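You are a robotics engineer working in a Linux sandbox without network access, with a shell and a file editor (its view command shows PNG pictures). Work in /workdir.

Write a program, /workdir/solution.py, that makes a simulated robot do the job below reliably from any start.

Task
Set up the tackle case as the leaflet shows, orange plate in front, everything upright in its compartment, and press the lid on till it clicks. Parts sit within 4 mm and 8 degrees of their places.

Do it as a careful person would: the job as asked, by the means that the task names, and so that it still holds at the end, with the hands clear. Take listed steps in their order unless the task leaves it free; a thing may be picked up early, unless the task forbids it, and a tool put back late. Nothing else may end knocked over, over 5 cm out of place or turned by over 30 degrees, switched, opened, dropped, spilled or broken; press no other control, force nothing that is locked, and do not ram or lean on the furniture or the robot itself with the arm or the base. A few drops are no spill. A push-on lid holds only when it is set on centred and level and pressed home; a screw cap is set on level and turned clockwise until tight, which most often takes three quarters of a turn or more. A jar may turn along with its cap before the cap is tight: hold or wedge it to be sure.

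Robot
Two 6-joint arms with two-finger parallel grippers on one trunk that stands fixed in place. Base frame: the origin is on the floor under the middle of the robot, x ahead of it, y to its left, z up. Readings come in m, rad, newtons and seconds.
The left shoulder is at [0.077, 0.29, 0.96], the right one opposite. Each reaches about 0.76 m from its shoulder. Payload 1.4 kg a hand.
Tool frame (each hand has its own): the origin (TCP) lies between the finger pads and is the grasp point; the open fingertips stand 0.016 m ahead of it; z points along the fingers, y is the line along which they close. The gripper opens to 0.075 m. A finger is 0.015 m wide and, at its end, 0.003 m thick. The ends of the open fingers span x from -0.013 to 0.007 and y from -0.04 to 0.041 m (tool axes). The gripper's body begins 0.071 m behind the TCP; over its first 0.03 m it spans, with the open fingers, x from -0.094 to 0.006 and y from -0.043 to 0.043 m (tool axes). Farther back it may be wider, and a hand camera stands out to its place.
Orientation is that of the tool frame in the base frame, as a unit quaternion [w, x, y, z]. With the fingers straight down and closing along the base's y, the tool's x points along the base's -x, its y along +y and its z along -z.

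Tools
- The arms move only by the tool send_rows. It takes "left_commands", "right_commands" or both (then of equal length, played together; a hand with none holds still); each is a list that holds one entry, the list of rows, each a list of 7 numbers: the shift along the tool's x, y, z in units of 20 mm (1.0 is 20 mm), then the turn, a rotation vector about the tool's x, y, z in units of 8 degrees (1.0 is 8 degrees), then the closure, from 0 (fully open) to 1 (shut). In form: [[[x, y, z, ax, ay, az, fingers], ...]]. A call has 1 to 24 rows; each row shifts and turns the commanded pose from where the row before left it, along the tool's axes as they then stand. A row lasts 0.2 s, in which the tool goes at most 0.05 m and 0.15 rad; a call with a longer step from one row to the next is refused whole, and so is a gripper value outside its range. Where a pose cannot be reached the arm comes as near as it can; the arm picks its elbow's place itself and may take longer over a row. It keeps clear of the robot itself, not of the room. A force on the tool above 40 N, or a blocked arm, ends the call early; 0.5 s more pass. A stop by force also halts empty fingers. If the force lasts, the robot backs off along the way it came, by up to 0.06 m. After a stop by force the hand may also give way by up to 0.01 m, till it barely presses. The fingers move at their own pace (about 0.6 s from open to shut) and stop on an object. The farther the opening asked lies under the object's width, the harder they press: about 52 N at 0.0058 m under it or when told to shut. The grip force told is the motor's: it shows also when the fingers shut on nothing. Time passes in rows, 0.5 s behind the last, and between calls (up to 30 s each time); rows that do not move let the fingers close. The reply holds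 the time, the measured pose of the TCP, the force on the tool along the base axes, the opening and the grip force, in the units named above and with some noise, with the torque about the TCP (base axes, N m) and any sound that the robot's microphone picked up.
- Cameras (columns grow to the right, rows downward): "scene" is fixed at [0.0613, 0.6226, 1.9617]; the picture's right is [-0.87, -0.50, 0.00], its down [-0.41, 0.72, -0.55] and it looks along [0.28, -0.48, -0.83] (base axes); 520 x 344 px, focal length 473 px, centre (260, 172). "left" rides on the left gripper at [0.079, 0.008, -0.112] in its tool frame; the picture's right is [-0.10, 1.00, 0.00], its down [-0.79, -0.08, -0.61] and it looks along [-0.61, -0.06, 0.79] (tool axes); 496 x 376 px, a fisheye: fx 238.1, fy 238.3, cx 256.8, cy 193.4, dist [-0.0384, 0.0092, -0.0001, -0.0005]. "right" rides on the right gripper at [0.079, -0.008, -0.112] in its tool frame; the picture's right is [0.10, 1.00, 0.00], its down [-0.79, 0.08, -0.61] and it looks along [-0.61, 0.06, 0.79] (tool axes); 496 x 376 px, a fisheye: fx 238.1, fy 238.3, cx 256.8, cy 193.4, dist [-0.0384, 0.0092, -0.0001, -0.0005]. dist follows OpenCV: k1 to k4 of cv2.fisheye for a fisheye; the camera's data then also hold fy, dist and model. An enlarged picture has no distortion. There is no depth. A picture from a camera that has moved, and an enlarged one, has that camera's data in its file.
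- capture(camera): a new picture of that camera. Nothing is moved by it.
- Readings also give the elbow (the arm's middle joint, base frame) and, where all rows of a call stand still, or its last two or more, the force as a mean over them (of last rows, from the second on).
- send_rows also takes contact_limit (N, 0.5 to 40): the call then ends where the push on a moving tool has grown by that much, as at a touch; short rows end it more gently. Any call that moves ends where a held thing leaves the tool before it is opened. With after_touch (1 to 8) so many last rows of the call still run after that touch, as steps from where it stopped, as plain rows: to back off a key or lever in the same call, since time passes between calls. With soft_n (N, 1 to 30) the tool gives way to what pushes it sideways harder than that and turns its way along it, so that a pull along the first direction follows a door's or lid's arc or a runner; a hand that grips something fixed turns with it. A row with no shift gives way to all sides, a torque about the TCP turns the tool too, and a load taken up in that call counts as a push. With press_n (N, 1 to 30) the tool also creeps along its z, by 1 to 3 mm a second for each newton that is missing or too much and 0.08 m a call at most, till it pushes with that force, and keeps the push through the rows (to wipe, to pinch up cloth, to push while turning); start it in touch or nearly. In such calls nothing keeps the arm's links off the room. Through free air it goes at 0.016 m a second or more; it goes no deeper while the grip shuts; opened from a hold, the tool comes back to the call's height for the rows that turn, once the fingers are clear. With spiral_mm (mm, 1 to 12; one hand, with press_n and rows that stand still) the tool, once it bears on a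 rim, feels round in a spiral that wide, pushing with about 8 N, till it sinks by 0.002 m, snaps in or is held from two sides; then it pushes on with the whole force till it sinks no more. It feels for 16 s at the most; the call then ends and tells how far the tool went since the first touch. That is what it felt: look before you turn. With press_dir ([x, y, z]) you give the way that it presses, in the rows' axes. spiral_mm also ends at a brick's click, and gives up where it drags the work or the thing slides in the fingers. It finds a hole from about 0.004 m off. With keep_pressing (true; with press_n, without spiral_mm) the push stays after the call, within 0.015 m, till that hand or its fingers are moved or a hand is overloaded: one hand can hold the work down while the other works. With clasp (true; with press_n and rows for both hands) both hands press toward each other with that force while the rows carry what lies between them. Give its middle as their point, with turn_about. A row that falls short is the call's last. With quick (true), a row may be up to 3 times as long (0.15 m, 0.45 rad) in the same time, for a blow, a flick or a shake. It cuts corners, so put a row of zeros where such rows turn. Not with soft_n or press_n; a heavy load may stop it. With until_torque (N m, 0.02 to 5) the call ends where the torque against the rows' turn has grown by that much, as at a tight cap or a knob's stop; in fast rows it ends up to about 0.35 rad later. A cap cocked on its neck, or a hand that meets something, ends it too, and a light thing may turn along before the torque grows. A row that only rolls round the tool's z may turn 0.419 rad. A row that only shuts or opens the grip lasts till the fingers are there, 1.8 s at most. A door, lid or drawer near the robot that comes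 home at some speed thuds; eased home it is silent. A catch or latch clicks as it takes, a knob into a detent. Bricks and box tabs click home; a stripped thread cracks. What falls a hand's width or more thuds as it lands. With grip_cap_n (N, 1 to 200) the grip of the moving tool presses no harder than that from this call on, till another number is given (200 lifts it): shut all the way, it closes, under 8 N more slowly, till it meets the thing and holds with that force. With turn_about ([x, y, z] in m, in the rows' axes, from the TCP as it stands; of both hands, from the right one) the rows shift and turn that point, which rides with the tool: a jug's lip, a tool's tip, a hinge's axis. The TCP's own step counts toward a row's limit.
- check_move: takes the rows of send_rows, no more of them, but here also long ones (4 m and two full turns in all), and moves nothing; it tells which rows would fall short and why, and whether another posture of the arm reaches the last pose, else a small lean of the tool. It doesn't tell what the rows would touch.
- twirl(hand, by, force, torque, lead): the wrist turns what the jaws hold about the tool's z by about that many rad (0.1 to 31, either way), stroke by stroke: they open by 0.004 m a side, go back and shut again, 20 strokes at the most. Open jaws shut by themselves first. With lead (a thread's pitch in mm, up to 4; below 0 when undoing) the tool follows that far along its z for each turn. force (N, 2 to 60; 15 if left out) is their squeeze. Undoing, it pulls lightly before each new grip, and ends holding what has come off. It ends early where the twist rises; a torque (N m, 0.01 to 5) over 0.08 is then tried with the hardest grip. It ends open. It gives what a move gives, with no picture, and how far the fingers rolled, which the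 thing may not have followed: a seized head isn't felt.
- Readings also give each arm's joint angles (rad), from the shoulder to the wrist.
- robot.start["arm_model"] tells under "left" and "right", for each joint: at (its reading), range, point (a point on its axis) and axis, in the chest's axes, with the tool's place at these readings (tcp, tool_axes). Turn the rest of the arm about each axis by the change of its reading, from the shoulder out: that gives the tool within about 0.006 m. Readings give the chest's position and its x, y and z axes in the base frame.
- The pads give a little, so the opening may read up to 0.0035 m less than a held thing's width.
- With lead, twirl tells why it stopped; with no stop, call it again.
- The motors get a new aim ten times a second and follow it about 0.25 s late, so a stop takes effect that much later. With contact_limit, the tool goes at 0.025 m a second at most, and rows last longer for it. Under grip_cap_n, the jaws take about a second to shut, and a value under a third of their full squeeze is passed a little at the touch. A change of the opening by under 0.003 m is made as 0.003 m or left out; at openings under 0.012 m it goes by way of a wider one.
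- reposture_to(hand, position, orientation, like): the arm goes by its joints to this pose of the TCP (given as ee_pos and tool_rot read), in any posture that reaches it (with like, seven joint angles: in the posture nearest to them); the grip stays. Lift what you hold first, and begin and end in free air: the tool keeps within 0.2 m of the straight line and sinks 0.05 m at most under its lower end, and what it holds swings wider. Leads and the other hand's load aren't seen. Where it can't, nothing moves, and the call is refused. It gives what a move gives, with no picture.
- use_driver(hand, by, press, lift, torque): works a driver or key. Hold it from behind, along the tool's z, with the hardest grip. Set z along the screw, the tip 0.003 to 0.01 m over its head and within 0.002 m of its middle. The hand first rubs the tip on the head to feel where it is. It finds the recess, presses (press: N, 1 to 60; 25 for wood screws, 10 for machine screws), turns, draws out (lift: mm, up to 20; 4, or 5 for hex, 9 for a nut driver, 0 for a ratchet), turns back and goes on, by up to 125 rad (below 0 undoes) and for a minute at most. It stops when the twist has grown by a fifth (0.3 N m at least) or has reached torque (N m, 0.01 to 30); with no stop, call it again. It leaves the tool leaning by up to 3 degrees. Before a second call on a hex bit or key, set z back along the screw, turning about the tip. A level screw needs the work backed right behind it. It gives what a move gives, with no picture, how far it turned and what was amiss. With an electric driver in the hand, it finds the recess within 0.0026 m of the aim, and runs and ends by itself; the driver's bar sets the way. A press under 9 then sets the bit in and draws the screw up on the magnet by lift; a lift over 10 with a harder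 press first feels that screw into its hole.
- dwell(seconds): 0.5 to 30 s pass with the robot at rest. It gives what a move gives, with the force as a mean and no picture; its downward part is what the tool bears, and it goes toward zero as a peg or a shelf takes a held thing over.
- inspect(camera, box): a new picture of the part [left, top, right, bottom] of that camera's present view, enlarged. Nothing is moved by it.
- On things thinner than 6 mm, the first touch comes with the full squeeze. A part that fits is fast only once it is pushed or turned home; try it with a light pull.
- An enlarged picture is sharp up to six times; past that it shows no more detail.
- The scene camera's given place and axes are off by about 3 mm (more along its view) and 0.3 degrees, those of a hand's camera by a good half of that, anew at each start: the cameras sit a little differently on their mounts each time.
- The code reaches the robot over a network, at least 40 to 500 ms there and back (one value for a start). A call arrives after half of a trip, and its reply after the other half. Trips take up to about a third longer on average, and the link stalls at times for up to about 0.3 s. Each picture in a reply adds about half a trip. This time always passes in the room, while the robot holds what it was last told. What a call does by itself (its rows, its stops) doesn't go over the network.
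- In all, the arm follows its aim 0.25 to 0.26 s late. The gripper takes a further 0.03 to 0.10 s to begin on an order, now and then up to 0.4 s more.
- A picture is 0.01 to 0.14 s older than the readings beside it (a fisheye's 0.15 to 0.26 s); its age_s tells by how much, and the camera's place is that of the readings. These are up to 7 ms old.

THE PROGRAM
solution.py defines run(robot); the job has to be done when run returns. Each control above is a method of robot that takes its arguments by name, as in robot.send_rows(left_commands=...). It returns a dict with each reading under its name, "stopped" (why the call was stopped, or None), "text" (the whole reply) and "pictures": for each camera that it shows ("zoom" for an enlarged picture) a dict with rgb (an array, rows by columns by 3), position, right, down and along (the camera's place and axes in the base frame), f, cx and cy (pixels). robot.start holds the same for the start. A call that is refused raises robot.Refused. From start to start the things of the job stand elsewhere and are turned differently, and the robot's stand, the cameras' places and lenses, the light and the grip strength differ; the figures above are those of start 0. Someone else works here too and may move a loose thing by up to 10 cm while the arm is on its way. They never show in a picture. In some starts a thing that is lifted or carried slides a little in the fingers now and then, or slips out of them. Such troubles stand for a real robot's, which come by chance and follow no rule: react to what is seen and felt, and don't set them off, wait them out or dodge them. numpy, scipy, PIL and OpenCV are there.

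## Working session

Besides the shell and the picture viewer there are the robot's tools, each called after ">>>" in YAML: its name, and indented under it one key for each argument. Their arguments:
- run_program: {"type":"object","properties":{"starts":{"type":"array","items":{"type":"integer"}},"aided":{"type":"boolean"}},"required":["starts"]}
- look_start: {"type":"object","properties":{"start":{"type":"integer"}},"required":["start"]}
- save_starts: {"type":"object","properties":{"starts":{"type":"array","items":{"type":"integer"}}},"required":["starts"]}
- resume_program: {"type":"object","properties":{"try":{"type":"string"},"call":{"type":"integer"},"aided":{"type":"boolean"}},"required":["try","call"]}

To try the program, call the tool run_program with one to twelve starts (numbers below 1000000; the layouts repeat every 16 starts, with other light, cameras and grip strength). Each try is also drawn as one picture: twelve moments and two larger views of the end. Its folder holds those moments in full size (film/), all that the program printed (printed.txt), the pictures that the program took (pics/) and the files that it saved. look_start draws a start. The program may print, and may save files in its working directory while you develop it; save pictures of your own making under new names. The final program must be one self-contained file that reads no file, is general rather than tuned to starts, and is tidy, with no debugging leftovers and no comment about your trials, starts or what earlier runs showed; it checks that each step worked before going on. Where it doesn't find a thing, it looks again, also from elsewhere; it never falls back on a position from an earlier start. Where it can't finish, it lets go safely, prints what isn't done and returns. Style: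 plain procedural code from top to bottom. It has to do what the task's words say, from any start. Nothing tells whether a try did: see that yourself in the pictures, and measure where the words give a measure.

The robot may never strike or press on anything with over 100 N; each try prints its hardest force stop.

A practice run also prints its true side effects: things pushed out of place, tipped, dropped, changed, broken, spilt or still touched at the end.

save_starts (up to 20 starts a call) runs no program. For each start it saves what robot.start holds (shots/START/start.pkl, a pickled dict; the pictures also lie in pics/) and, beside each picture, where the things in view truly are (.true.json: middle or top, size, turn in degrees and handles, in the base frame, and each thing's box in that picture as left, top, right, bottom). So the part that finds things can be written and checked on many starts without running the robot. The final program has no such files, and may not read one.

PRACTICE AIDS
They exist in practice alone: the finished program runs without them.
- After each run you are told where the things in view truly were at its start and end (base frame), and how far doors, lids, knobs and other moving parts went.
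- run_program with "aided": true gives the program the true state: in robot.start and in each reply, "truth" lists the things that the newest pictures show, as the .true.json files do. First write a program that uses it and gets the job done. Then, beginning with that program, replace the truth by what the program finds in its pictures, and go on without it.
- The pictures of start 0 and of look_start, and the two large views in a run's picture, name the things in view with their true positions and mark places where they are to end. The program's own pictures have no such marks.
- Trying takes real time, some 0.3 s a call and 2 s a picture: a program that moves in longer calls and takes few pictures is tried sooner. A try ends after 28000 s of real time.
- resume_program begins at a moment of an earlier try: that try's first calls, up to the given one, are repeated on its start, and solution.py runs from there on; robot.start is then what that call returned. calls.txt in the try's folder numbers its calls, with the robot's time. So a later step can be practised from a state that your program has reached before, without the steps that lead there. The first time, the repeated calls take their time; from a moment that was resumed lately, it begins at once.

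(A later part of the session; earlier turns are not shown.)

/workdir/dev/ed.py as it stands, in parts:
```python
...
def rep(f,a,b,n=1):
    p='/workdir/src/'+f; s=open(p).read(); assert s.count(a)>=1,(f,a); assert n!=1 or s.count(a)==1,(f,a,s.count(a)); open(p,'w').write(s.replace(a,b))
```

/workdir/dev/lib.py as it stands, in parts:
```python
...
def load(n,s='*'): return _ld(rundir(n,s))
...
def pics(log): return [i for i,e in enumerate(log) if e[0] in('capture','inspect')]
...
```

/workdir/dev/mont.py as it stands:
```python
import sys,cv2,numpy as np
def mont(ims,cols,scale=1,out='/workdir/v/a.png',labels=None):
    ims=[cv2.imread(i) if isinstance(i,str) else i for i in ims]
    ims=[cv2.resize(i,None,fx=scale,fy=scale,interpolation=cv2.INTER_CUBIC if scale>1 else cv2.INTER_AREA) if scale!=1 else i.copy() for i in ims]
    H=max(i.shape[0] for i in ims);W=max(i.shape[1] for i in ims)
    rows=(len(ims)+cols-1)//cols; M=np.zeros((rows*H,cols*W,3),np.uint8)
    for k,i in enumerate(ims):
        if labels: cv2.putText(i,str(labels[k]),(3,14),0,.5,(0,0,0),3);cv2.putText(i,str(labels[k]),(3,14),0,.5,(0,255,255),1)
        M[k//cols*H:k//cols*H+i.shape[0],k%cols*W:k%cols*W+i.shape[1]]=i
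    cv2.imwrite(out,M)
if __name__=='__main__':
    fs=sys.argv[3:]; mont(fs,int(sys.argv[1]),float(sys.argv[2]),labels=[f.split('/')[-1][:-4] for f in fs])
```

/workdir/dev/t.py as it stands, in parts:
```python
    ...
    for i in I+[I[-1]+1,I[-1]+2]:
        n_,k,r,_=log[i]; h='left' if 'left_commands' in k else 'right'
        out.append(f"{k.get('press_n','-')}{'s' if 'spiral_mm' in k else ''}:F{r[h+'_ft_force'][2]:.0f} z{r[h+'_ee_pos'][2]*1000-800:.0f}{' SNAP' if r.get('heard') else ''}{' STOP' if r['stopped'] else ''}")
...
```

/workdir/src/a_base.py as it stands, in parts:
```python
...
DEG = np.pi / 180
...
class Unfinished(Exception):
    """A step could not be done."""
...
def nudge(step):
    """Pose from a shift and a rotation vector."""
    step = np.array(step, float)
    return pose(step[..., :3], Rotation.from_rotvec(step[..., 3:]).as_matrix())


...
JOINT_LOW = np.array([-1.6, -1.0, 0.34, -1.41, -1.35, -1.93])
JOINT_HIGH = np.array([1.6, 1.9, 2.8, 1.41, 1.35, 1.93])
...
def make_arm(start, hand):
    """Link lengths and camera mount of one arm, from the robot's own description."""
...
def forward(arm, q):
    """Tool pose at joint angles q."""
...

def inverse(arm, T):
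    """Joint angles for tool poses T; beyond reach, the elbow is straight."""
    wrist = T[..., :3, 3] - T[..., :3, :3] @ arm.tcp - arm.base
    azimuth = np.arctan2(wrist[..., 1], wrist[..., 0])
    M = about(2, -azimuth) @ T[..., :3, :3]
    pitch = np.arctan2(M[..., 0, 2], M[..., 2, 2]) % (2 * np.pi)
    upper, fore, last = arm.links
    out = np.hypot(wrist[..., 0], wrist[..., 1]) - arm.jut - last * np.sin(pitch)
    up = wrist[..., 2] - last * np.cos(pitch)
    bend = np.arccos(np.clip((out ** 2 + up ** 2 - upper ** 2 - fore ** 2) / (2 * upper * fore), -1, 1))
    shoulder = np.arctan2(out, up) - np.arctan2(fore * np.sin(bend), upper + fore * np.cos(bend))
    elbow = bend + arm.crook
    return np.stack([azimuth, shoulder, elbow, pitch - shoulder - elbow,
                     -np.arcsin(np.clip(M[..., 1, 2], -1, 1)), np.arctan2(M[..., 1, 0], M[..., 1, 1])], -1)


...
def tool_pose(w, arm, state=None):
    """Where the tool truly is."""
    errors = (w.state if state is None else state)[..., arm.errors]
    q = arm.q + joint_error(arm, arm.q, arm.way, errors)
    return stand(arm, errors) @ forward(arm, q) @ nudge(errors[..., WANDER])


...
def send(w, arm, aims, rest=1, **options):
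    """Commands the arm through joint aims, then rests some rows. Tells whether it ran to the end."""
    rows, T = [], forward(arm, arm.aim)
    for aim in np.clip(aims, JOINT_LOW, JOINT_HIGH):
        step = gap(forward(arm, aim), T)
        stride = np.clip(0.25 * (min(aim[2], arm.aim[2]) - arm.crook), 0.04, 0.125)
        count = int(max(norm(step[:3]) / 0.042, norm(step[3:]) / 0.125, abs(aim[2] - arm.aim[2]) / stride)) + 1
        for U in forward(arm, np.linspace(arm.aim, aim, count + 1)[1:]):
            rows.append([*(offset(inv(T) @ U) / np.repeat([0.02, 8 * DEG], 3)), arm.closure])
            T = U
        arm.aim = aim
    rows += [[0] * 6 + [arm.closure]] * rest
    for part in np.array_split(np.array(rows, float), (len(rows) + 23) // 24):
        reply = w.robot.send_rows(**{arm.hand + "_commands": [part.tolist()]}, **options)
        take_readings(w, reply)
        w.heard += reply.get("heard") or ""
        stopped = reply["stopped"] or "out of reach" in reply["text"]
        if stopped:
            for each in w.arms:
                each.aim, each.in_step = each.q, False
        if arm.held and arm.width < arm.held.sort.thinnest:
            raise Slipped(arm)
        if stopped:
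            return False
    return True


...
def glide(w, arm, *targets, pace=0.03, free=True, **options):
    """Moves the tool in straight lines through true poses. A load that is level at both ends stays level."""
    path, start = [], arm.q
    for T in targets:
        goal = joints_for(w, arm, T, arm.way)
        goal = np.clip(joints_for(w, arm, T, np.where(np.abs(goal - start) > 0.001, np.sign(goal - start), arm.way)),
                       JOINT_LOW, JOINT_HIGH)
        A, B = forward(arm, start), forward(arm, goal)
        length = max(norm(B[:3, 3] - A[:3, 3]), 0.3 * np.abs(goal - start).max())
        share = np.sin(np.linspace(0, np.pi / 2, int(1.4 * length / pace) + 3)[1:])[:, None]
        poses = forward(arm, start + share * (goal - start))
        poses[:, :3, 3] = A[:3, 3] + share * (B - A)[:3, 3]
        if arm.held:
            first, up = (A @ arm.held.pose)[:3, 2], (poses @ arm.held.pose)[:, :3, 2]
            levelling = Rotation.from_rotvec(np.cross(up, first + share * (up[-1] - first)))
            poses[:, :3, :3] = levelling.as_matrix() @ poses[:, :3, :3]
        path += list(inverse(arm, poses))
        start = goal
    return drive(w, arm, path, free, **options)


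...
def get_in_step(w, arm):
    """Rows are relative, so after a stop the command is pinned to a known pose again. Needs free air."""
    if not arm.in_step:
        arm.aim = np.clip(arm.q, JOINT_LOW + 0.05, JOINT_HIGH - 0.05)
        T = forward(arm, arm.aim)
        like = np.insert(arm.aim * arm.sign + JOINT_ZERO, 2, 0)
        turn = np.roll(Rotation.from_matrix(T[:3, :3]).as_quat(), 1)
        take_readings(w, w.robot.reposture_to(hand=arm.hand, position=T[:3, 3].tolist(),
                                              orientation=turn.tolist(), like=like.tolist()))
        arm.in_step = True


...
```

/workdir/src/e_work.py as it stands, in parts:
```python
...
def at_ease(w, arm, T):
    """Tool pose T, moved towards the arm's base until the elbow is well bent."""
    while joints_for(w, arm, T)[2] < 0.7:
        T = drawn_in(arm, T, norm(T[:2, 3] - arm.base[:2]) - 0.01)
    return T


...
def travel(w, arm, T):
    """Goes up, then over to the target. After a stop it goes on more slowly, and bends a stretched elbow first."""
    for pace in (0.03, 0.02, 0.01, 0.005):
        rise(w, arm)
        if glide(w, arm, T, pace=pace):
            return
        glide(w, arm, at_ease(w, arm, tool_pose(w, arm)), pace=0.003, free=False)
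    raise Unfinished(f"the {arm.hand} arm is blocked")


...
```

```bash
cd /workdir/dev; cat > /tmp/q.py <<'E'
from lib import *
import sys
st,log=pickle.load(open(sys.argv[1]+'/log.pkl','rb'))
for i in range(int(sys.argv[2]),min(int(sys.argv[3]),len(log))):
        n,k,r,s=log[i]
        h=[x for x in k if 'commands' in x]
        if not h and n!='reposture_to': continue
        hh=h[0].split('_')[0] if h else k['hand']
        a=s['arms'][hh=='right']
        print(i+1,hh[0],len(k[h[0]][0]) if h else 'rep',np.array(r[hh+'_ee_pos']),np.array(r[hh+'_ft_force']).round(0),'q',np.array(r[hh+'_joint angles'])[[0,1,3,4,5,6]].round(2),'aim',a['aim'].round(2),(r['stopped'] or '')[:12],'OOR'*('out of reach' in r['text']))
E
PYTHONPATH=. python3 /tmp/q.py ../runs/059_start151 459 565
```

```text
Traceback (most recent call last):
  File "/tmp/q.py", line 1, in <module>
    from lib import *
  File "/workdir/dev/lib.py", line 3, in <module>
    for _f in sorted(glob.glob('/workdir/src/[a-z]_*.py')): exec(compile(open(_f).read(),_f,'exec'))
                                                            ~~~~^^^^^^^^^^^^^^^^^^^^^^^^^^^^^^^^^^^^
  File "/workdir/src/a_base.py", line 9, in <module>
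    import cv2
ModuleNotFoundError: No module named 'cv2'
```

```bash
cd /workdir/dev; cp /tmp/q.py q20.py; python3 q20.py ../runs/059_start151 459 565
```

```text
461 r 13 [ 0.338 -0.29   0.936] [2. 1. 0.] q [0.04 0.   1.98 0.94 1.62 0.17] aim [-0.46 -0.01  1.82  1.15 -0.06 -0.26]  
462 r 13 [ 0.304 -0.421  0.98 ] [-2.  3. -3.] q [-0.46 -0.01  1.82  1.14  1.51 -0.26] aim [-0.46 -0.01  1.82  1.15 -0.06 -0.26]  
463 l 22 [0.599 0.379 0.843] [0. 0. 2.] q [-0.11  1.33  0.24  1.3   1.71  0.01] aim [ 0.1   1.18  0.66  0.82 -0.45 -0.7 ]  
464 l 21 [0.652 0.407 0.844] [-3.  0.  2.] q [-0.1   1.47  0.    1.19  2.01  0.71] aim [ 0.1   1.18  0.66  0.82 -0.45 -0.7 ]  
465 l 9 [0.616 0.405 0.778] [ 0. -0.  4.] q [-0.1   1.5   0.17  1.2   2.02  0.71] aim [ 0.1   1.46  0.34  1.17 -0.44 -0.71]  
468 l 24 [0.648 0.413 0.799] [ 6. -1.  2.] q [-0.12  1.54  0.04  1.13  1.99  0.65] aim [ 0.12  1.19  0.76  0.69 -0.41 -0.63]  
469 l 24 [0.659 0.413 0.809] [-2.  0.  1.] q [-0.12  1.54  0.01  1.1   1.99  0.64] aim [ 0.12  1.19  0.78  0.67 -0.42 -0.63]  
471 l 17 [0.656 0.413 0.813] [-6. -1. -3.] q [-0.12  1.52  0.04  1.11  1.99  0.64] aim [ 0.12  1.33  0.39  0.93 -0.42 -0.64]  
472 l 18 [0.66  0.413 0.829] [5. 0. 2.] q [-0.11  1.49  0.03  1.11  2.    0.65] aim [ 0.08  1.08  0.87  0.68 -0.55 -0.76]  OOR
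473 l 21 [0.663 0.413 0.847] [3. 0. 2.] q [-0.11  1.46  0.02  1.12  2.    0.65] aim [ 0.1   1.07  0.85  0.7  -0.43 -0.65]  
474 l 20 [0.66  0.411 0.846] [3. 0. 2.] q [-0.11  1.46  0.02  1.13  2.    0.66] aim [ 0.1   1.07  0.85  0.7  -0.43 -0.65]  
475 l 20 [0.656 0.411 0.844] [3. 1. 1.] q [-0.11  1.47  0.02  1.15  2.01  0.66] aim [ 0.1   1.07  0.85  0.7  -0.43 -0.65]  
476 l 20 [0.653 0.41  0.843] [2. 0. 1.] q [-0.11  1.47  0.02  1.17  2.01  0.67] aim [ 0.1   1.07  0.85  0.7  -0.43 -0.65]  
477 l 20 [0.649 0.41  0.842] [1. 0. 0.] q [-0.11  1.46  0.02  1.18  2.01  0.67] aim [ 0.1   1.07  0.85  0.7  -0.43 -0.65]  
478 l 20 [0.649 0.409 0.842] [1. 0. 1.] q [-0.11  1.47  0.02  1.19  2.01  0.67] aim [ 0.1   1.07  0.85  0.7  -0.43 -0.65]  
479 l rep [0.61  0.407 0.779] [-1.  0.  1.] q [-0.11  1.56  0.04  1.28  2.02  0.68] aim [ 0.11  1.47  0.39  1.19 -0.44 -0.67] stopped (lef 
480 l 22 [0.624 0.407 0.801] [8. 0. 3.] q [-0.11  1.52  0.05  1.25  2.02  0.68] aim [ 0.08  1.08  0.87  0.68 -0.55 -0.76]  OOR
481 l 24 [0.63  0.407 0.82 ] [-0. -0.  1.] q [-0.1   1.5   0.01  1.26  2.02  0.68] aim [ 0.1   1.1   0.85  0.84 -0.45 -0.68]  
482 l 24 [0.624 0.406 0.818] [-0.  1.  1.] q [-0.1   1.5   0.01  1.28  2.02  0.69] aim [ 0.1   1.1   0.85  0.84 -0.45 -0.68]  
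483 l 24 [0.621 0.405 0.817] [-0.  1.  1.] q [-0.1   1.5   0.01  1.3   2.02  0.69] aim [ 0.1   1.1   0.85  0.84 -0.45 -0.68]  
484 l 24 [0.618 0.405 0.816] [ 0. -0.  0.] q [-0.1   1.5   0.02  1.31  2.02  0.7 ] aim [ 0.1   1.1   0.85  0.84 -0.45 -0.68]  
485 l 24 [0.618 0.404 0.816] [-0. -0.  1.] q [-0.1   1.5   0.02  1.31  2.02  0.7 ] aim [ 0.1   1.1   0.85  0.84 -0.45 -0.68]  
486 l rep [0.578 0.401 0.765] [-5. -0. -1.] q [-0.1   1.59  0.02  1.41  2.02  0.7 ] aim [ 0.1   1.5   0.39  1.31 -0.45 -0.7 ] stopped (lef 
487 l 20 [0.584 0.402 0.768] [-9.  1. -4.] q [-0.1   1.58  0.04  1.38  2.02  0.7 ] aim [ 0.08  1.08  0.87  0.68 -0.55 -0.76]  OOR
488 l 21 [0.595 0.402 0.797] [1. 0. 1.] q [-0.1   1.53  0.02  1.39  2.02  0.7 ] aim [ 0.09  1.16  0.85  0.97 -0.45 -0.7 ]  
489 l 20 [0.591 0.401 0.797] [1. 0. 1.] q [-0.1   1.53  0.02  1.4   2.02  0.7 ] aim [ 0.09  1.16  0.85  0.97 -0.45 -0.7 ]  
490 l 20 [0.589 0.401 0.796] [2. 0. 2.] q [-0.1   1.53  0.02  1.42  2.02  0.71] aim [ 0.09  1.16  0.85  0.97 -0.45 -0.7 ]  
491 l 20 [0.586 0.4   0.796] [1. 0. 1.] q [-0.1   1.53  0.02  1.42  2.02  0.71] aim [ 0.09  1.16  0.85  0.97 -0.45 -0.7 ]  
492 l 20 [0.583 0.399 0.795] [2. 0. 1.] q [-0.1   1.53  0.02  1.44  2.02  0.72] aim [ 0.09  1.16  0.85  0.97 -0.45 -0.7 ]  
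493 l 20 [0.583 0.399 0.795] [2. 2. 1.] q [-0.1   1.53  0.02  1.44  2.02  0.72] aim [ 0.09  1.16  0.85  0.97 -0.45 -0.7 ]  
494 l 17 [0.562 0.398 0.802] [-1. -0. -2.] q [-0.1   1.48  0.11  1.49  2.02  0.71] aim [ 0.1   1.36  0.36  1.38 -0.45 -0.71]  
495 l 13 [0.573 0.398 0.837] [7. 0. 4.] q [-0.1   1.44  0.03  1.52  2.02  0.72] aim [ 0.09  1.12  0.7   1.15 -0.46 -0.72]  
496 l 13 [0.573 0.396 0.838] [4. 1. 0.] q [-0.1   1.44  0.03  1.53  2.03  0.73] aim [ 0.09  1.12  0.7   1.15 -0.46 -0.72]  
497 l rep [0.547 0.396 0.767] [-4.  0. -1.] q [-0.1   1.57  0.07  1.52  2.03  0.73] aim [ 0.1   1.45  0.39  1.36 -0.46 -0.73] stopped (lef 
498 l 24 [0.598 0.404 0.815] [9. 0. 4.] q [-0.09  1.49  0.04  1.39  2.06  0.75] aim [ 0.08  1.08  0.87  0.68 -0.55 -0.76]  
499 l 24 [0.634 0.408 0.836] [8. 0. 3.] q [-0.09  1.46  0.05  1.25  2.1   0.77] aim [ 0.08  1.08  0.87  0.68 -0.55 -0.76]  
500 l 24 [0.647 0.41  0.841] [-0.  0.  0.] q [-0.09  1.46  0.06  1.18  2.11  0.78] aim [ 0.08  1.08  0.87  0.68 -0.55 -0.76]  
501 l 15 [0.64  0.409 0.825] [ 0.  1. -2.] q [-0.09  1.41  0.2   1.14  2.11  0.78] aim [ 0.09  1.43  0.34  1.17 -0.54 -0.77]  OOR
504 l 16 [0.652 0.413 0.839] [-3.  0.  1.] q [-0.09  1.49  0.    1.18  2.12  0.77] aim [ 0.1   1.13  0.87  0.62 -0.54 -0.74]  
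505 l 15 [0.655 0.414 0.827] [-3.  0.  0.] q [-0.09  1.51  0.    1.15  2.12  0.77] aim [ 0.1   1.13  0.87  0.62 -0.54 -0.74]  
506 l 18 [0.658 0.415 0.833] [-2.  1.  2.] q [-0.09  1.5   0.01  1.14  2.12  0.77] aim [ 0.1   1.14  0.88  0.6  -0.54 -0.74]  
507 l 18 [0.657 0.415 0.825] [-1. -0.  0.] q [-0.09  1.52  0.01  1.14  2.12  0.77] aim [ 0.1   1.14  0.88  0.6  -0.54 -0.74]  
509 l 19 [0.661 0.413 0.83 ] [-2. -1.  1.] q [-0.09  1.51  0.01  1.12  2.12  0.77] aim [ 0.09  1.13  0.93  0.56 -0.54 -0.75]  
510 l 19 [0.659 0.413 0.823] [-1. -0.  2.] q [-0.09  1.52  0.01  1.13  2.12  0.78] aim [ 0.09  1.13  0.93  0.56 -0.54 -0.75]  
511 l 20 [0.66  0.412 0.821] [-0.  2.  2.] q [-0.09  1.52  0.01  1.12  2.12  0.78] aim [ 0.09  1.15  0.94  0.54 -0.54 -0.75]  
512 l 19 [0.659 0.412 0.817] [-0.  2.  0.] q [-0.09  1.53  0.01  1.12  2.12  0.78] aim [ 0.09  1.15  0.94  0.54 -0.54 -0.75]  
513 l 20 [0.661 0.412 0.816] [ 0. -0.  1.] q [-0.09  1.53  0.01  1.11  2.12  0.78] aim [ 0.09  1.16  0.94  0.53 -0.53 -0.75]  
514 l 19 [0.66  0.412 0.812] [-0.  0.  1.] q [-0.09  1.54  0.01  1.11  2.12  0.78] aim [ 0.09  1.16  0.94  0.53 -0.53 -0.75]  
515 l rep [0.637 0.411 0.762] [-4. -0.  1.] q [-0.09  1.62  0.02  1.14  2.12  0.78] aim [ 0.08  1.54  0.39  1.11 -0.55 -0.78] stopped (lef 
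516 l 18 [0.645 0.413 0.775] [ 9. -0.  2.] q [-0.09  1.59  0.04  1.12  2.12  0.78] aim [ 0.1   1.08  0.86  0.69 -0.53 -0.75]  OOR
517 l 21 [0.653 0.411 0.801] [-3.  0.  0.] q [-0.08  1.56  0.01  1.13  2.12  0.77] aim [ 0.08  1.17  0.85  0.7  -0.56 -0.78]  
518 l 21 [0.649 0.409 0.799] [-2.  0. -0.] q [-0.08  1.56  0.01  1.14  2.12  0.78] aim [ 0.08  1.17  0.85  0.7  -0.56 -0.78]  
519 l 21 [0.644 0.409 0.797] [-3.  0. -0.] q [-0.08  1.56  0.01  1.17  2.12  0.79] aim [ 0.08  1.17  0.85  0.7  -0.56 -0.78]  
520 l 21 [0.641 0.407 0.796] [-2. -0.  0.] q [-0.08  1.56  0.01  1.19  2.12  0.8 ] aim [ 0.08  1.17  0.85  0.7  -0.56 -0.78]  
521 l 20 [0.641 0.407 0.795] [-3.  1. -0.] q [-0.08  1.56  0.01  1.19  2.12  0.8 ] aim [ 0.08  1.17  0.85  0.7  -0.56 -0.78]  
522 l 20 [0.641 0.407 0.795] [-2.  1.  0.] q [-0.08  1.56  0.01  1.19  2.12  0.8 ] aim [ 0.08  1.17  0.85  0.7  -0.56 -0.78]  
523 l 17 [0.616 0.404 0.787] [-5. -0. -2.] q [-0.08  1.53  0.09  1.26  2.12  0.8 ] aim [ 0.08  1.39  0.36  1.12 -0.55 -0.79]  
524 l 14 [0.629 0.405 0.827] [-4.  1. -1.] q [-0.08  1.5   0.01  1.28  2.12  0.8 ] aim [ 0.07  1.14  0.72  0.88 -0.55 -0.8 ]  
525 l 14 [0.631 0.405 0.836] [-7.  0. -2.] q [-0.08  1.48  0.01  1.28  2.12  0.81] aim [ 0.07  1.14  0.72  0.88 -0.55 -0.8 ]  
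526 l rep [0.576 0.402 0.764] [ 8. -1.  7.] q [-0.08  1.6   0.04  1.42  2.13  0.81] aim [ 0.08  1.48  0.39  1.28 -0.55 -0.81]  
527 l 22 [0.584 0.404 0.774] [ 8. -1.  1.] q [-0.08  1.57  0.06  1.39  2.12  0.8 ] aim [ 0.1   1.08  0.86  0.69 -0.53 -0.75]  OOR
528 l 24 [0.592 0.404 0.8  ] [ 3. -0.  2.] q [-0.08  1.53  0.02  1.41  2.12  0.8 ] aim [ 0.07  1.15  0.85  0.99 -0.55 -0.8 ]  
529 l 24 [0.589 0.402 0.799] [2. 1. 2.] q [-0.08  1.53  0.02  1.42  2.12  0.8 ] aim [ 0.07  1.15  0.85  0.99 -0.55 -0.8 ]  
530 l 24 [0.584 0.401 0.799] [ 0. -0.  1.] q [-0.08  1.53  0.02  1.44  2.12  0.81] aim [ 0.07  1.15  0.85  0.99 -0.55 -0.8 ]  
531 l 23 [0.581 0.4   0.799] [ 2. -0. -0.] q [-0.08  1.54  0.02  1.46  2.12  0.82] aim [ 0.07  1.15  0.85  0.99 -0.55 -0.8 ]  
532 l 23 [0.581 0.4   0.798] [ 2. -1.  2.] q [-0.08  1.54  0.02  1.46  2.12  0.82] aim [ 0.07  1.15  0.85  0.99 -0.55 -0.8 ]  
533 l 17 [0.563 0.4   0.811] [6. 0. 2.] q [-0.08  1.49  0.06  1.54  2.11  0.81] aim [ 0.08  1.37  0.36  1.39 -0.54 -0.81]  
534 l 15 [0.574 0.4   0.84 ] [-2.  0.  1.] q [-0.08  1.46  0.01  1.54  2.11  0.81] aim [ 0.07  1.12  0.71  1.16 -0.55 -0.82]  
535 l 15 [0.575 0.399 0.84 ] [-2.  1. -0.] q [-0.08  1.46  0.01  1.54  2.11  0.83] aim [ 0.07  1.12  0.71  1.16 -0.55 -0.82]  
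536 l rep [0.55  0.398 0.765] [7. 0. 5.] q [-0.08  1.59  0.05  1.53  2.12  0.83] aim [ 0.08  1.46  0.39  1.36 -0.54 -0.83]  
537 l 20 [0.553 0.399 0.773] [ 8. -0.  2.] q [-0.08  1.58  0.04  1.53  2.12  0.82] aim [ 0.1   1.08  0.86  0.69 -0.54 -0.75]  OOR
538 l 21 [0.558 0.398 0.786] [-3.  0. -0.] q [-0.08  1.57  0.01  1.55  2.11  0.82] aim [ 0.07  1.16  0.85  1.11 -0.54 -0.83]  
539 l 21 [0.557 0.398 0.786] [-2.  1.  1.] q [-0.08  1.57  0.01  1.55  2.11  0.82] aim [ 0.07  1.16  0.85  1.11 -0.54 -0.83]  
540 l 20 [0.557 0.398 0.785] [-2.  1.  0.] q [-0.08  1.57  0.01  1.55  2.11  0.82] aim [ 0.07  1.16  0.85  1.11 -0.54 -0.83]  
541 l 20 [0.557 0.398 0.785] [-2.  0.  0.] q [-0.08  1.57  0.01  1.55  2.11  0.82] aim [ 0.07  1.16  0.85  1.11 -0.54 -0.83]  
542 l 20 [0.557 0.398 0.784] [-2. -0.  0.] q [-0.08  1.57  0.01  1.55  2.11  0.82] aim [ 0.07  1.16  0.85  1.11 -0.54 -0.83]  
543 l 20 [0.556 0.398 0.784] [-2.  0.  1.] q [-0.08  1.57  0.01  1.55  2.11  0.82] aim [ 0.07  1.16  0.85  1.11 -0.54 -0.83]  
544 l 17 [0.555 0.398 0.792] [-2. -0. -2.] q [-0.08  1.48  0.16  1.5   2.1   0.81] aim [ 0.08  1.37  0.36  1.4  -0.53 -0.81]  
545 l 23 [0.551 0.395 0.848] [-1. -0.  1.] q [-0.08  1.33  0.25  1.54  2.1   0.83] aim [ 0.07  1.13  0.67  1.3  -0.54 -0.82]  
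546 l rep [0.564 0.397 0.811] [-6.  1. -3.] q [-0.08  1.48  0.09  1.52  2.1   0.83] aim [ 0.08  1.33  0.39  1.36 -0.53 -0.83]  
547 l 24 [0.569 0.399 0.823] [ 8. -1.  2.] q [-0.08  1.47  0.06  1.52  2.11  0.81] aim [ 0.1   1.08  0.87  0.69 -0.55 -0.75]  OOR
548 l 24 [0.571 0.4   0.838] [6. 0. 2.] q [-0.08  1.45  0.04  1.54  2.1   0.81] aim [ 0.07  1.06  0.84  1.13 -0.53 -0.82]  
549 l 24 [0.571 0.399 0.838] [ 6. -0.  2.] q [-0.08  1.45  0.04  1.54  2.1   0.81] aim [ 0.07  1.06  0.84  1.13 -0.53 -0.82]  
550 l 23 [0.571 0.399 0.838] [5. 0. 2.] q [-0.08  1.45  0.03  1.54  2.1   0.81] aim [ 0.07  1.06  0.84  1.13 -0.53 -0.82]  
551 l 23 [0.571 0.399 0.838] [ 5. -1.  1.] q [-0.08  1.45  0.03  1.54  2.1   0.81] aim [ 0.07  1.06  0.84  1.13 -0.53 -0.82]  
552 l 23 [0.571 0.399 0.838] [ 4. -0.  2.] q [-0.08  1.45  0.03  1.54  2.1   0.81] aim [ 0.07  1.06  0.84  1.13 -0.53 -0.82]  
553 l rep [0.547 0.397 0.768] [ 8. -1.  2.] q [-0.08  1.59  0.04  1.55  2.11  0.81] aim [ 0.08  1.45  0.39  1.36 -0.53 -0.81] stopped (lef 
554 l 19 [0.549 0.397 0.766] [ 1. -0.  2.] q [-0.08  1.59  0.04  1.54  2.11  0.81] aim [ 0.46 -0.07  1.87  1.12  0.06  0.32]  OOR
555 l 21 [0.552 0.396 0.779] [7. 0. 2.] q [-0.08  1.57  0.04  1.54  2.1   0.81] aim [ 0.07  1.17  0.85  1.12 -0.53 -0.82]  
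556 l 20 [0.552 0.396 0.779] [6. 1. 2.] q [-0.08  1.57  0.04  1.54  2.1   0.81] aim [ 0.07  1.17  0.85  1.12 -0.53 -0.82]  
557 l 20 [0.553 0.396 0.779] [ 6. -0.  1.] q [-0.08  1.57  0.04  1.54  2.1   0.81] aim [ 0.07  1.17  0.85  1.12 -0.53 -0.82]  
558 l 20 [0.553 0.396 0.779] [ 5. -0.  2.] q [-0.08  1.57  0.03  1.54  2.1   0.81] aim [ 0.07  1.17  0.85  1.12 -0.53 -0.82]  
559 l 20 [0.553 0.396 0.779] [5. 1. 2.] q [-0.08  1.57  0.03  1.55  2.1   0.81] aim [ 0.07  1.17  0.85  1.12 -0.53 -0.82]  
560 l 20 [0.553 0.396 0.779] [ 4. -0.  2.] q [-0.08  1.57  0.03  1.55  2.1   0.81] aim [ 0.07  1.17  0.85  1.12 -0.53 -0.82]  
561 l 17 [0.554 0.397 0.794] [-3. -0. -2.] q [-0.08  1.49  0.13  1.52  2.1   0.8 ] aim [ 0.08  1.37  0.36  1.4  -0.53 -0.8 ]  
562 l 23 [0.54  0.393 0.839] [-7. -0. -2.] q [-0.08  1.13  0.69  1.3   2.1   0.81] aim [ 0.07  1.14  0.65  1.32 -0.53 -0.81]  
563 l rep [0.542 0.394 0.841] [5. 0. 1.] q [-0.08  1.13  0.68  1.3   2.1   0.81] aim [ 0.08  1.13  0.68  1.3  -0.53 -0.81]  
564 l 15 [0.373 0.414 0.945] [5. 1. 2.] q [-0.3   0.24  1.69  1.04  1.7   0.06] aim [ 0.46 -0.07  1.87  1.12  0.06  0.32]  
565 l 14 [0.302 0.423 0.983] [ 3.  0. -0.] q [-0.45 -0.06  1.86  1.11  1.52 -0.32] aim [ 0.46 -0.07  1.87  1.12  0.06  0.32]  
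```

```bash
cd /workdir/dev; cat lib.py | head -40; cat > /tmp/q21.py <<'E'
from lib import *
st,log=pickle.load(open('../runs/059_start151/log.pkl','rb'))
arm=make_arm(st,'left'); print(arm.crook,arm.links)
T=forward(arm,log[461][3]['arms'][0]['aim'])
for i in (462,463):
  for row in log[i][1]['left_commands'][0]:
    T=T@nudge(np.array(row[:6])*np.repeat([.02,8*DEG],3)); print(i+1,T[:3,3],inverse(arm,T))
E
cp /tmp/q21.py .; python3 q21.py
```

```text
import sys,glob,pickle,json,time
sys.path.insert(0,'/workdir/dev')
for _f in sorted(glob.glob('/workdir/src/[a-z]_*.py')): exec(compile(open(_f).read(),_f,'exec'))
from mont import mont
def note(*a): pass
ALL={s.name:s for s in [*KINDS.values(),*FALLEN,CROSSWISE_DIVIDER]}
ALL.update({k.split(',')[0].replace('85','90').replace('84','90').replace('116','105'):v for k,v in list(ALL.items())})
np.set_printoptions(precision=3,suppress=True,linewidth=220)
def rundir(n,s='*'): return glob.glob(f'/workdir/runs/{int(n):03d}_start{s}')[0]
def _ld(d):
    st,log=pickle.load(open(d+'/log.pkl','rb'))
    if len(st.get('pictures') or {})<3 or 'arm_model' not in st:
        first=min(glob.glob('/workdir/runs/*_start'+d.split('start')[1]+'/log.pkl')); st=pickle.load(open(first,'rb'))[0]
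    return st,log
def load(n,s='*'): return _ld(rundir(n,s))
def world_at(st,entry):
    w=begin(SimpleNamespace(start=st)); s=entry[3]; w.state=s['state'].copy() if len(s['state'])==57 else w.state
    for a,d in zip(w.arms,s['arms']): a.__dict__.update(d); a.link=a.q-BACKLASH*a.way
    if 'spread' in s: w.spread=s['spread'].astype(float)
    if 'world' in entry[2]:
        d=pickle.loads(entry[2]['world']); w.things=[SimpleNamespace(sort=ALL[n],pose=T,doubt=1,merit=1) for n,T in d['things']]
        for p,f in zip(w.places,d['filled']): p.filled=f
        for a,h in zip(w.arms,d['held']): a.held=h and SimpleNamespace(sort=ALL[h[0]],pose=h[1])
    return w
def view_at(st,entry):
    w=world_at(st,entry); p=dict(list(entry[2]['pictures'].values())[0]); p['rgb']=cv2.imdecode(p['rgb'],1)
    arm=w.arms[entry[1]['camera']=='right']
    w.robot=SimpleNamespace(capture=lambda **k:{'pictures':{arm.hand:p}},inspect=lambda **k:{'pictures':{'zoom':p}})
    return w,snap(w,arm,None if entry[0]=='capture' else np.array([.5,0,0]))
def pics(log): return [i for i,e in enumerate(log) if e[0] in('capture','inspect')]
def bgr(v): return v.rgb[...,::-1].copy()
def dots(im,uv,c=(0,0,255),r=0):
    for u,v in np.asarray(uv).reshape(-1,2):
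        if abs(u)<5000 and abs(v)<5000: cv2.circle(im,(int(u),int(v)),r,c,-1)
    return im
def logs(n): return [(int(d.split('start')[1]),*_ld(d)) for d in sorted(glob.glob(f'/workdir/runs/{int(n):03d}_*'))]
def truth(s): return json.load(open(glob.glob(f'/workdir/shots/{s%16}/pics/*scene*.true.json')[0]))['things']

def replay(w,entry):
    """view of a logged picture inside an existing world w"""
0.24009369301254369 [0.264 0.252 0.074]
463 [0.537 0.32  0.966] [0.171 0.712 0.944 1.375 0.622 1.721]
463 [0.542 0.324 0.96 ] [0.16  0.745 0.904 1.363 0.574 1.605]
463 [0.547 0.328 0.953] [0.15  0.779 0.861 1.353 0.525 1.49 ]
463 [0.552 0.331 0.947] [0.14  0.814 0.818 1.344 0.477 1.378]
463 [0.557 0.335 0.94 ] [0.132 0.85  0.773 1.336 0.429 1.268]
463 [0.562 0.339 0.934] [0.126 0.888 0.727 1.329 0.382 1.16 ]
463 [0.567 0.342 0.927] [0.12  0.926 0.679 1.324 0.335 1.054]
463 [0.571 0.346 0.921] [0.115 0.966 0.629 1.321 0.289 0.951]
463 [0.576 0.35  0.915] [0.111 1.006 0.577 1.319 0.244 0.85 ]
463 [0.58  0.353 0.909] [0.108 1.048 0.522 1.32  0.2   0.752]
463 [0.581 0.355 0.906] [0.107 1.069 0.492 1.328 0.178 0.704]
463 [0.582 0.356 0.903] [0.106 1.091 0.463 1.335 0.156 0.656]
463 [0.584 0.358 0.9  ] [0.105 1.114 0.429 1.339 0.135 0.609]
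463 [0.586 0.359 0.897] [0.104 1.138 0.395 1.343 0.114 0.562]
463 [0.584 0.361 0.887] [0.103 1.17  0.368 1.357 0.094 0.517]
463 [0.582 0.362 0.878] [0.103 1.202 0.34  1.371 0.073 0.471]
463 [0.581 0.365 0.861] [0.102 1.237 0.34  1.357 0.034 0.383]
463 [0.584 0.368 0.855] [ 0.102  1.249  0.34   1.333 -0.005  0.298]
463 [0.587 0.37  0.85 ] [ 0.102  1.262  0.34   1.309 -0.042  0.215]
463 [0.59  0.373 0.844] [ 0.102  1.273  0.34   1.286 -0.077  0.135]
463 [0.594 0.376 0.839] [ 0.102  1.284  0.34   1.263 -0.112  0.058]
463 [0.597 0.379 0.834] [ 0.102  1.295  0.34   1.242 -0.145 -0.015]
464 [0.601 0.381 0.83 ] [ 0.103  1.305  0.34   1.221 -0.176 -0.086]
464 [0.604 0.384 0.825] [ 0.103  1.315  0.34   1.201 -0.206 -0.153]
464 [0.608 0.391 0.822] [ 0.111  1.322  0.34   1.179 -0.234 -0.217]
464 [0.618 0.393 0.838] [ 0.111  1.285  0.359  1.141 -0.248 -0.247]
464 [0.628 0.395 0.855] [ 0.111  1.248  0.377  1.104 -0.261 -0.278]
464 [0.629 0.396 0.854] [ 0.111  1.24   0.403  1.082 -0.274 -0.306]
464 [0.63  0.397 0.852] [ 0.111  1.232  0.429  1.06  -0.286 -0.334]
464 [0.633 0.399 0.848] [ 0.111  1.22   0.469  1.023 -0.31  -0.387]
464 [0.635 0.401 0.845] [ 0.111  1.211  0.503  0.99  -0.331 -0.437]
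464 [0.638 0.398 0.843] [ 0.102  1.204  0.532  0.961 -0.351 -0.482]
464 [0.64  0.399 0.84 ] [ 0.102  1.198  0.557  0.935 -0.37  -0.523]
464 [0.641 0.401 0.838] [ 0.101  1.194  0.579  0.911 -0.386 -0.561]
464 [0.643 0.402 0.836] [ 0.101  1.19   0.598  0.891 -0.401 -0.594]
464 [0.644 0.403 0.834] [ 0.101  1.187  0.614  0.873 -0.413 -0.623]
464 [0.645 0.404 0.832] [ 0.1    1.185  0.627  0.859 -0.424 -0.647]
464 [0.646 0.404 0.831] [ 0.1    1.183  0.638  0.846 -0.433 -0.667]
464 [0.647 0.405 0.83 ] [ 0.1    1.182  0.646  0.837 -0.44  -0.683]
464 [0.648 0.405 0.83 ] [ 0.1    1.181  0.652  0.83  -0.445 -0.694]
464 [0.648 0.406 0.829] [ 0.1    1.18   0.655  0.826 -0.448 -0.701]
464 [0.648 0.406 0.829] [ 0.1    1.18   0.656  0.825 -0.449 -0.703]
464 [0.648 0.406 0.829] [ 0.1    1.18   0.656  0.825 -0.449 -0.703]
```

```bash
cd /workdir/dev; cat > /tmp/e9.py <<'E'
import sys; sys.path.insert(0,'/workdir/dev')
from ed import *
A,B,C,D,E='a_base.py','b_cam.py','c_things.py','d_plan.py','e_work.py'
rep(A,'''def inverse(arm, T):
    """Joint angles for tool poses T; beyond reach, the elbow is straight."""
''','''def inverse(arm, T, least_elbow=0.0):
    """Joint angles for tool poses T. Where the elbow would be bent less than that, the tool falls short, at its height."""
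''')
rep(A,'''    bend = np.arccos(np.clip((out ** 2''','''    span = upper ** 2 + fore ** 2 + 2 * upper * fore * np.cos(np.maximum(least_elbow - arm.crook, 0))
    out = np.minimum(out, np.sqrt(np.maximum(span - up ** 2, 0)))
    bend = np.arccos(np.clip((out ** 2''')
rep(A,'''        poses = forward(arm, start + share * (goal - start))
''','''        joints = start + share * (goal - start)
        poses = forward(arm, joints)
''')
rep(A,'''        path += list(inverse(arm, poses))
''','''        path += list(inverse(arm, poses, np.minimum(joints[:, 2], 1.0)))
''')
rep(A,'''        stopped = reply["stopped"] or "out of reach" in reply["text"]
''','''        stopped = reply["stopped"] or "out of reach" in reply["text"] or arm.q[2] < arm.crook
''')
rep(A,'''    """Rows are relative, so after a stop the command is pinned to a known pose again. Needs free air."""
    if not arm.in_step:
        arm.aim = np.clip(arm.q, JOINT_LOW + 0.05, JOINT_HIGH - 0.05)
''','''    """Rows are relative, so after a stop the command is pinned to a known pose again, with the elbow well bent.
    Needs free air."""
    if not arm.in_step:
        arm.aim = np.clip(inverse(arm, forward(arm, arm.q), 0.7), JOINT_LOW + 0.05, JOINT_HIGH - 0.05)
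''')
rep(E,'''    """Goes up, then over to the target. After a stop it goes on more slowly, and bends a stretched elbow first."""
''','''    """Goes up, then over to the target. After a stop it goes on more slowly."""
''')
rep(E,'''        glide(w, arm, at_ease(w, arm, tool_pose(w, arm)), pace=0.003, free=False)
''','')
E
python3 /tmp/e9.py
cat > x_nofloor.py <<'E'
_inverse=inverse
def inverse(arm,T,least=0.0): return _inverse(arm,T,least if np.ndim(least)==0 or len(TAP[0].log)>6 else 0.0)
_pack=pack
def pack(w,t):
    _pack(w,t); raise Unfinished('test over')
E
python3 res.py 59:151:460 +dev/x_nofloor.py
```

```text
(no output)
```

>>> resume_program:
  try: "runs/059_start151"
  call: 460

```text
start 151: the program ran to its end; ended at 983 s after 65 calls; force stops 0; side effects: none; picture: runs/060_start151/film.png
truly, at the start (base frame, m): tackle case middle [0.662, 0.055, 0.761], turned -91.0 degrees; divider middle [0.492, -0.081, 0.766], turned -93.0 degrees; divider middle [0.49, -0.117, 0.766], turned -93.0 degrees; divider middle [0.488, -0.153, 0.766], turned -93.0 degrees; divider middle [0.486, -0.189, 0.766], turned -93.0 degrees; divider middle [0.484, -0.225, 0.766], turned -93.0 degrees; divider middle [0.482, -0.26, 0.766], turned -93.0 degrees; gold jigging lure middle [0.649, 0.415, 0.748], turned -112.0 degrees; teal jigging lure middle [0.491, 0.403, 0.748], turned -75.0 degrees; green bait pot middle [0.468, 0.246, 0.752], turned -30.0 degrees; blue line spool middle [0.644, 0.301, 0.749], turned -180.0 degrees; blue line spool middle [0.474, 0.18, 0.749], turned 92.0 degrees; black bait pot middle [0.426, 0.101, 0.752], turned -119.0 degrees; red bobber middle [0.531, 0.048, 0.757], turned -87.0 degrees; yellow bobber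 middle [0.473, 0.021, 0.757], turned 137.0 degrees; pink depth weight middle [0.757, 0.36, 0.755], turned -11.0 degrees
truly, at the end (base frame, m): tackle case middle [0.479, 0.098, 0.761], turned -90.0 degrees; divider middle [0.542, 0.098, 0.762], turned -90.0 degrees; divider middle [0.48, 0.166, 0.762], turned -90.0 degrees; divider middle [0.42, 0.167, 0.762], turned -90.0 degrees; divider middle [0.481, 0.029, 0.762], turned -90.0 degrees; divider middle [0.419, 0.029, 0.762], turned -90.0 degrees; divider middle [0.419, 0.098, 0.762], turned -90.0 degrees; gold jigging lure middle [0.543, 0.166, 0.752], turned -90.0 degrees; teal jigging lure middle [0.491, 0.403, 0.748], turned -75.0 degrees; green bait pot middle [0.451, 0.653, 0.752], turned 15.0 degrees; blue line spool middle [0.644, 0.301, 0.749], turned -180.0 degrees; blue line spool middle [0.452, 0.535, 0.749], turned 137.0 degrees; black bait pot middle [0.453, -0.366, 0.752], turned 179.0 degrees; red bobber middle [0.423, 0.356, 0.757], turned -71.0 degrees; yellow bobber middle [0.42, 0.295, 0.757], turned 151.0 degrees; pink depth weight middle [0.757, 0.36, 0.755], turned -11.0 degrees
Stopped: test over. Not in place: teal lure, green pot, spool, spool, black pot, red bobber, yellow bobber, pink weight, purple weight, lid
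```

```bash
cd /workdir/dev; python3 q20.py ../runs/060_start151 0 22; cat ../runs/060_start151/notes.txt | cut -c1-150 | head -8
```

```text
1 r 13 [ 0.338 -0.29   0.936] [ 3.  1. -0.] q [0.04 0.   1.98 0.94 1.62 0.17] aim [-0.46 -0.01  1.82  1.15 -0.06 -0.26]  
2 r 13 [ 0.305 -0.42   0.98 ] [-2.  2. -1.] q [-0.45 -0.01  1.82  1.14  1.52 -0.26] aim [-0.46 -0.01  1.82  1.15 -0.06 -0.26]  
3 l 22 [0.591 0.379 0.833] [-1.  1.  2.] q [-0.11  1.33  0.26  1.31  1.71  0.01] aim [ 0.1   1.18  0.66  0.82 -0.45 -0.7 ]  
4 l 21 [0.647 0.407 0.827] [ 6.  0. -0.] q [-0.1   1.2   0.62  0.85  2.01  0.7 ] aim [ 0.1   1.18  0.66  0.82 -0.45 -0.7 ]  
5 l 2 [0.648 0.407 0.831] [-6. -0.  1.] q [-0.1   1.2   0.61  0.86  2.01  0.7 ] aim [ 0.1   1.2   0.63  0.84 -0.44 -0.7 ]  
8 l 7 [0.64  0.411 0.782] [-10.  -2.   2.] q [-0.11  1.22  0.76  0.71  2.    0.68] aim [ 0.12  1.22  0.77  0.7  -0.43 -0.68]  
9 l 2 [0.646 0.411 0.784] [7. 0. 1.] q [-0.11  1.22  0.76  0.69  2.    0.68] aim [ 0.11  1.21  0.76  0.68 -0.43 -0.68]  
11 l 2 [0.64  0.41  0.777] [-0. -0.  1.] q [-0.11  1.22  0.78  0.69  2.    0.68] aim [ 0.11  1.23  0.79  0.68 -0.44 -0.68]  
12 l 3 [0.641 0.411 0.771] [-7. -1.  1.] q [-0.11  1.23  0.78  0.67  2.    0.68] aim [ 0.12  1.24  0.79  0.64 -0.43 -0.68]  
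13 l 3 [0.645 0.411 0.767] [-8. -1.  2.] q [-0.11  1.25  0.77  0.66  2.    0.68] aim [ 0.11  1.25  0.79  0.63 -0.43 -0.68]  
14 l 4 [0.647 0.412 0.766] [5. 0. 2.] q [-0.11  1.25  0.77  0.64  2.    0.68] aim [ 0.11  1.25  0.79  0.63 -0.43 -0.68]  
15 l 8 [0.65  0.411 0.832] [ 6. -0. -1.] q [-0.11  1.19  0.63  0.83  2.    0.68] aim [ 0.11  1.17  0.65  0.81 -0.44 -0.68]  
16 l 24 [0.42  0.441 0.825] [ 1.  1. -2.] q [-0.22  0.48  1.9   0.6   2.18  1.28] aim [ 0.22  0.47  1.9   0.59 -0.62 -1.28]  
18 l 3 [0.421 0.437 0.823] [-3. -0.  1.] q [-0.21  0.49  1.89  0.6   2.18  1.28] aim [ 0.2   0.5   1.88  0.6  -0.61 -1.29]  
20 l 5 [0.421 0.443 0.803] [ 0. -0.  0.] q [-0.22  0.53  1.92  0.52  2.18  1.27] aim [ 0.23  0.55  1.92  0.5  -0.61 -1.26]  
21 l 5 [0.421 0.443 0.785] [ 0. -0.  1.] q [-0.22  0.57  1.94  0.45  2.18  1.27] aim [ 0.22  0.59  1.94  0.44 -0.62 -1.27]  
22 l 3 [0.423 0.442 0.777] [-4.  0.  2.] q [-0.22  0.6   1.94  0.42  2.18  1.27] aim [ 0.22  0.62  1.94  0.41 -0.62 -1.27]  
0 CK 460
0 pack gold lure None
0 aside gold lure [0.647 0.415] ('left', array([0.42 , 0.444]), np.float64(3.2))
7 measure 0.99 0.81 0.96
10 measure 0.97 0.78 0.95
13 sunk [-1.4 -0.6 -1.6  2.7  1.1  5.8]
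14 width 0.0197
19 measure 0.99 0.45 0.92
```

```bash
cd /workdir/dev; cat sh2.py; awk '$1>=405 && $1<=470' ../runs/059_start153/notes.txt | cut -c1-150; python3 - <<'E'
from lib import *
st,log=load(59,153); print([(i,log[i][0][0],log[i][1]['camera'][0]) for i in pics(log) if 405<i<470])
E
```

```text
from lib import *
# sh2.py run scale cols start:idx[r] ...
n,scale,cols=sys.argv[1],float(sys.argv[2]),int(sys.argv[3]); ims=[]; L=[]; C={}
for arg in sys.argv[4:]:
    s,a=arg.split(':')
    if s not in C: C[s]=load(n,s)
    st,log=C[s]; P=pics(log)
    i=max(p for p in P if p<int(a.rstrip('r'))); w,v=view_at(st,log[i]); im=bgr(v)
    if not a.endswith('r'):
        items=[(t.sort,t.pose) for t in w.things]+[(x.held.sort,tool_pose(w,x)@x.held.pose) for x in w.arms if x.held]
        for sort,T in items:
            for _,shape in sort.parts:
                if apply(inv(v.pose),apply(T,shape))[:,2].min()>.02: dots(im,outline(v,apply(T,shape))[1],(0,255,0))
        dots(im,project(v,apply(case_pose(w),rim_points()[0])),(0,0,255))
    ims.append(im); L.append(f'{s}:{i+1}')
mont(ims,cols,scale,labels=L)
405 sunk [-1.5 -0.4 -1.1  1.5  0.6  2.7]
406 width 0.0204
412 measure 0.91 0.58 0.94
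412 grip [-1.  -0.2 -0.4 -2.8 -0.6 -9.8]
418 laid [ 2.5 -1.3  2.9 -1.5 -4.2 -3.8]
422 laid [ 0.9 -0.1  2.6  1.5 -0.8 -1. ]
425 up 0.03 [-15.5   3.5 -18.8]
429 measure 0.88 0.88 0.97
429 in place gold lure [ 3.7  2.2 -0.4 -0.  -0.  -6.4] None
432 measure 0.96 0.63 0.97
432 in place gold lure [ 3.6  2.3 -0.6 -0.   0.  -4.5] None
433 pack gold lure ('right', array([0.542, 0.011]), np.float64(5.3), 35)
440 measure 0.89 0.69 0.88
443 measure 0.92 0.52 0.87
446 sunk [-1.8 -0.6 -1.7 -3.1  0.3 -1.1]
447 width 0.0207
447 STOP stopped in row 8 (right hand): the held thing left the tool; the commanded pose is now the measured one
448 SLIP [0.544 0.005 0.081]
462 closer []
[(409, 'c', 'l'), (411, 'i', 'l'), (427, 'c', 'l'), (428, 'i', 'l'), (430, 'c', 'l'), (431, 'i', 'l'), (432, 'c', 'l'), (438, 'c', 'r'), (439, 'i', 'r'), (442, 'i', 'r'), (455, 'c', 'l'), (457, 'c', 'l'), (460, 'i', 'l'), (461, 'c', 'l'), (464, 'c', 'r'), (466, 'c', 'r'), (468, 'c', 'r')]
```

```bash
cd /workdir/dev; python3 sh2.py 59 0.75 3 153:432r 153:443r 153:456r 153:458r 153:461r 153:783r
```

```text
(no output)
```

View /workdir/v/a.png

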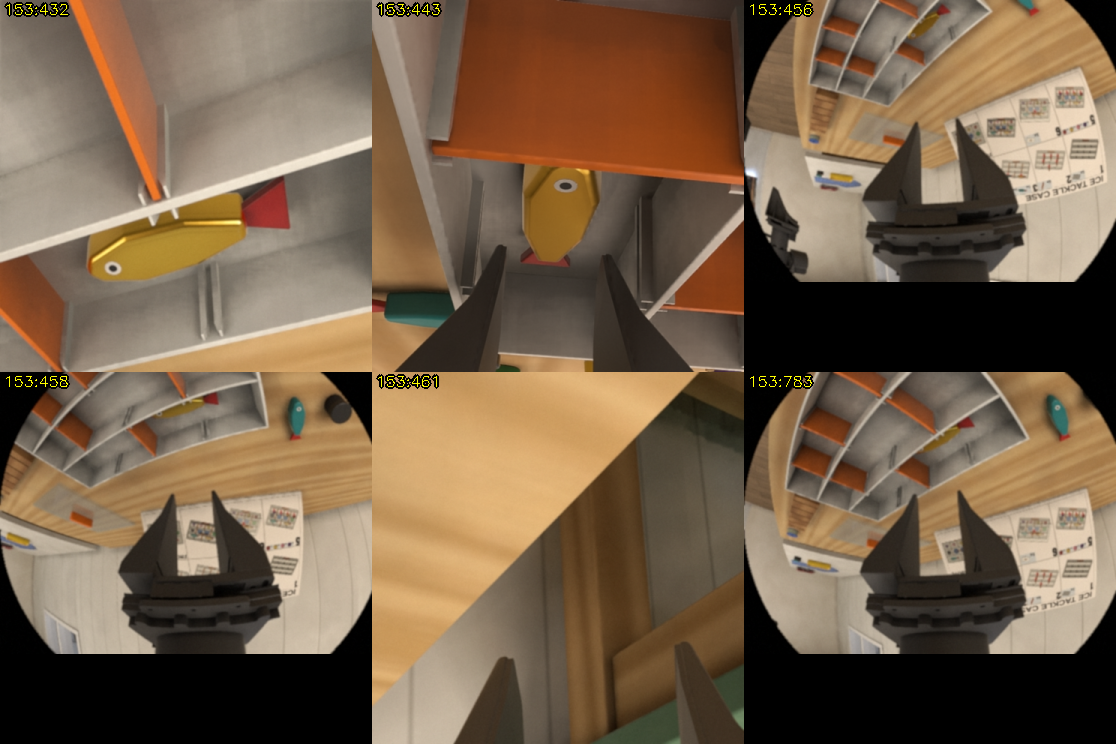

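```bash
cd /workdir/dev; cat > q22.py <<'E'
from lib import *
st,log=load(sys.argv[1],sys.argv[2]); old=None
for i in pics(log):
    if not int(sys.argv[3])<i<int(sys.argv[4]) or 'world' not in log[i][2]: continue
    d=pickle.loads(log[i][2]['world']); now={(n,tuple((T[:2,3]*50).round()/50)) for n,T in d['things']}
    if old is not None and (now-old or old-now): print(last+1,'+',[(n,*map(float,p)) for n,p in now-old],'-',[(n,*map(float,p)) for n,p in old-now])
    old=now; last=i
E
python3 q22.py 59 153 440 700 | cut -c1-230
```

```text
443 + [] - [('gold lure', 0.54, 0.02)]
458 + [] - [('gold lure', 0.7, 0.68)]
473 + [('green pot at 85, 0', 0.56, 0.32)] - [('green pot', 0.58, 0.32)]
477 + [('green pot', 0.58, 0.32)] - [('green pot at 85, 0', 0.56, 0.32)]
485 + [('yellow bobber at 135, 0', 0.54, 0.0)] - []
489 + [] - [('yellow bobber at 135, 0', 0.54, 0.0)]
508 + [('yellow bobber at 135, 0', 0.54, 0.0)] - []
541 + [] - [('yellow bobber at 135, 0', 0.54, 0.0)]
560 + [('yellow bobber at 135, 0', 0.54, 0.0)] - []
572 + [] - [('yellow bobber at 135, 0', 0.54, 0.0)]
595 + [('yellow bobber at 84, 0', 0.52, 0.0)] - []
615 + [] - [('yellow bobber at 84, 0', 0.52, 0.0)]
634 + [('yellow bobber at 135, 0', 0.54, 0.0)] - []
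665 + [] - [('yellow bobber at 135, 0', 0.54, 0.0)]
```

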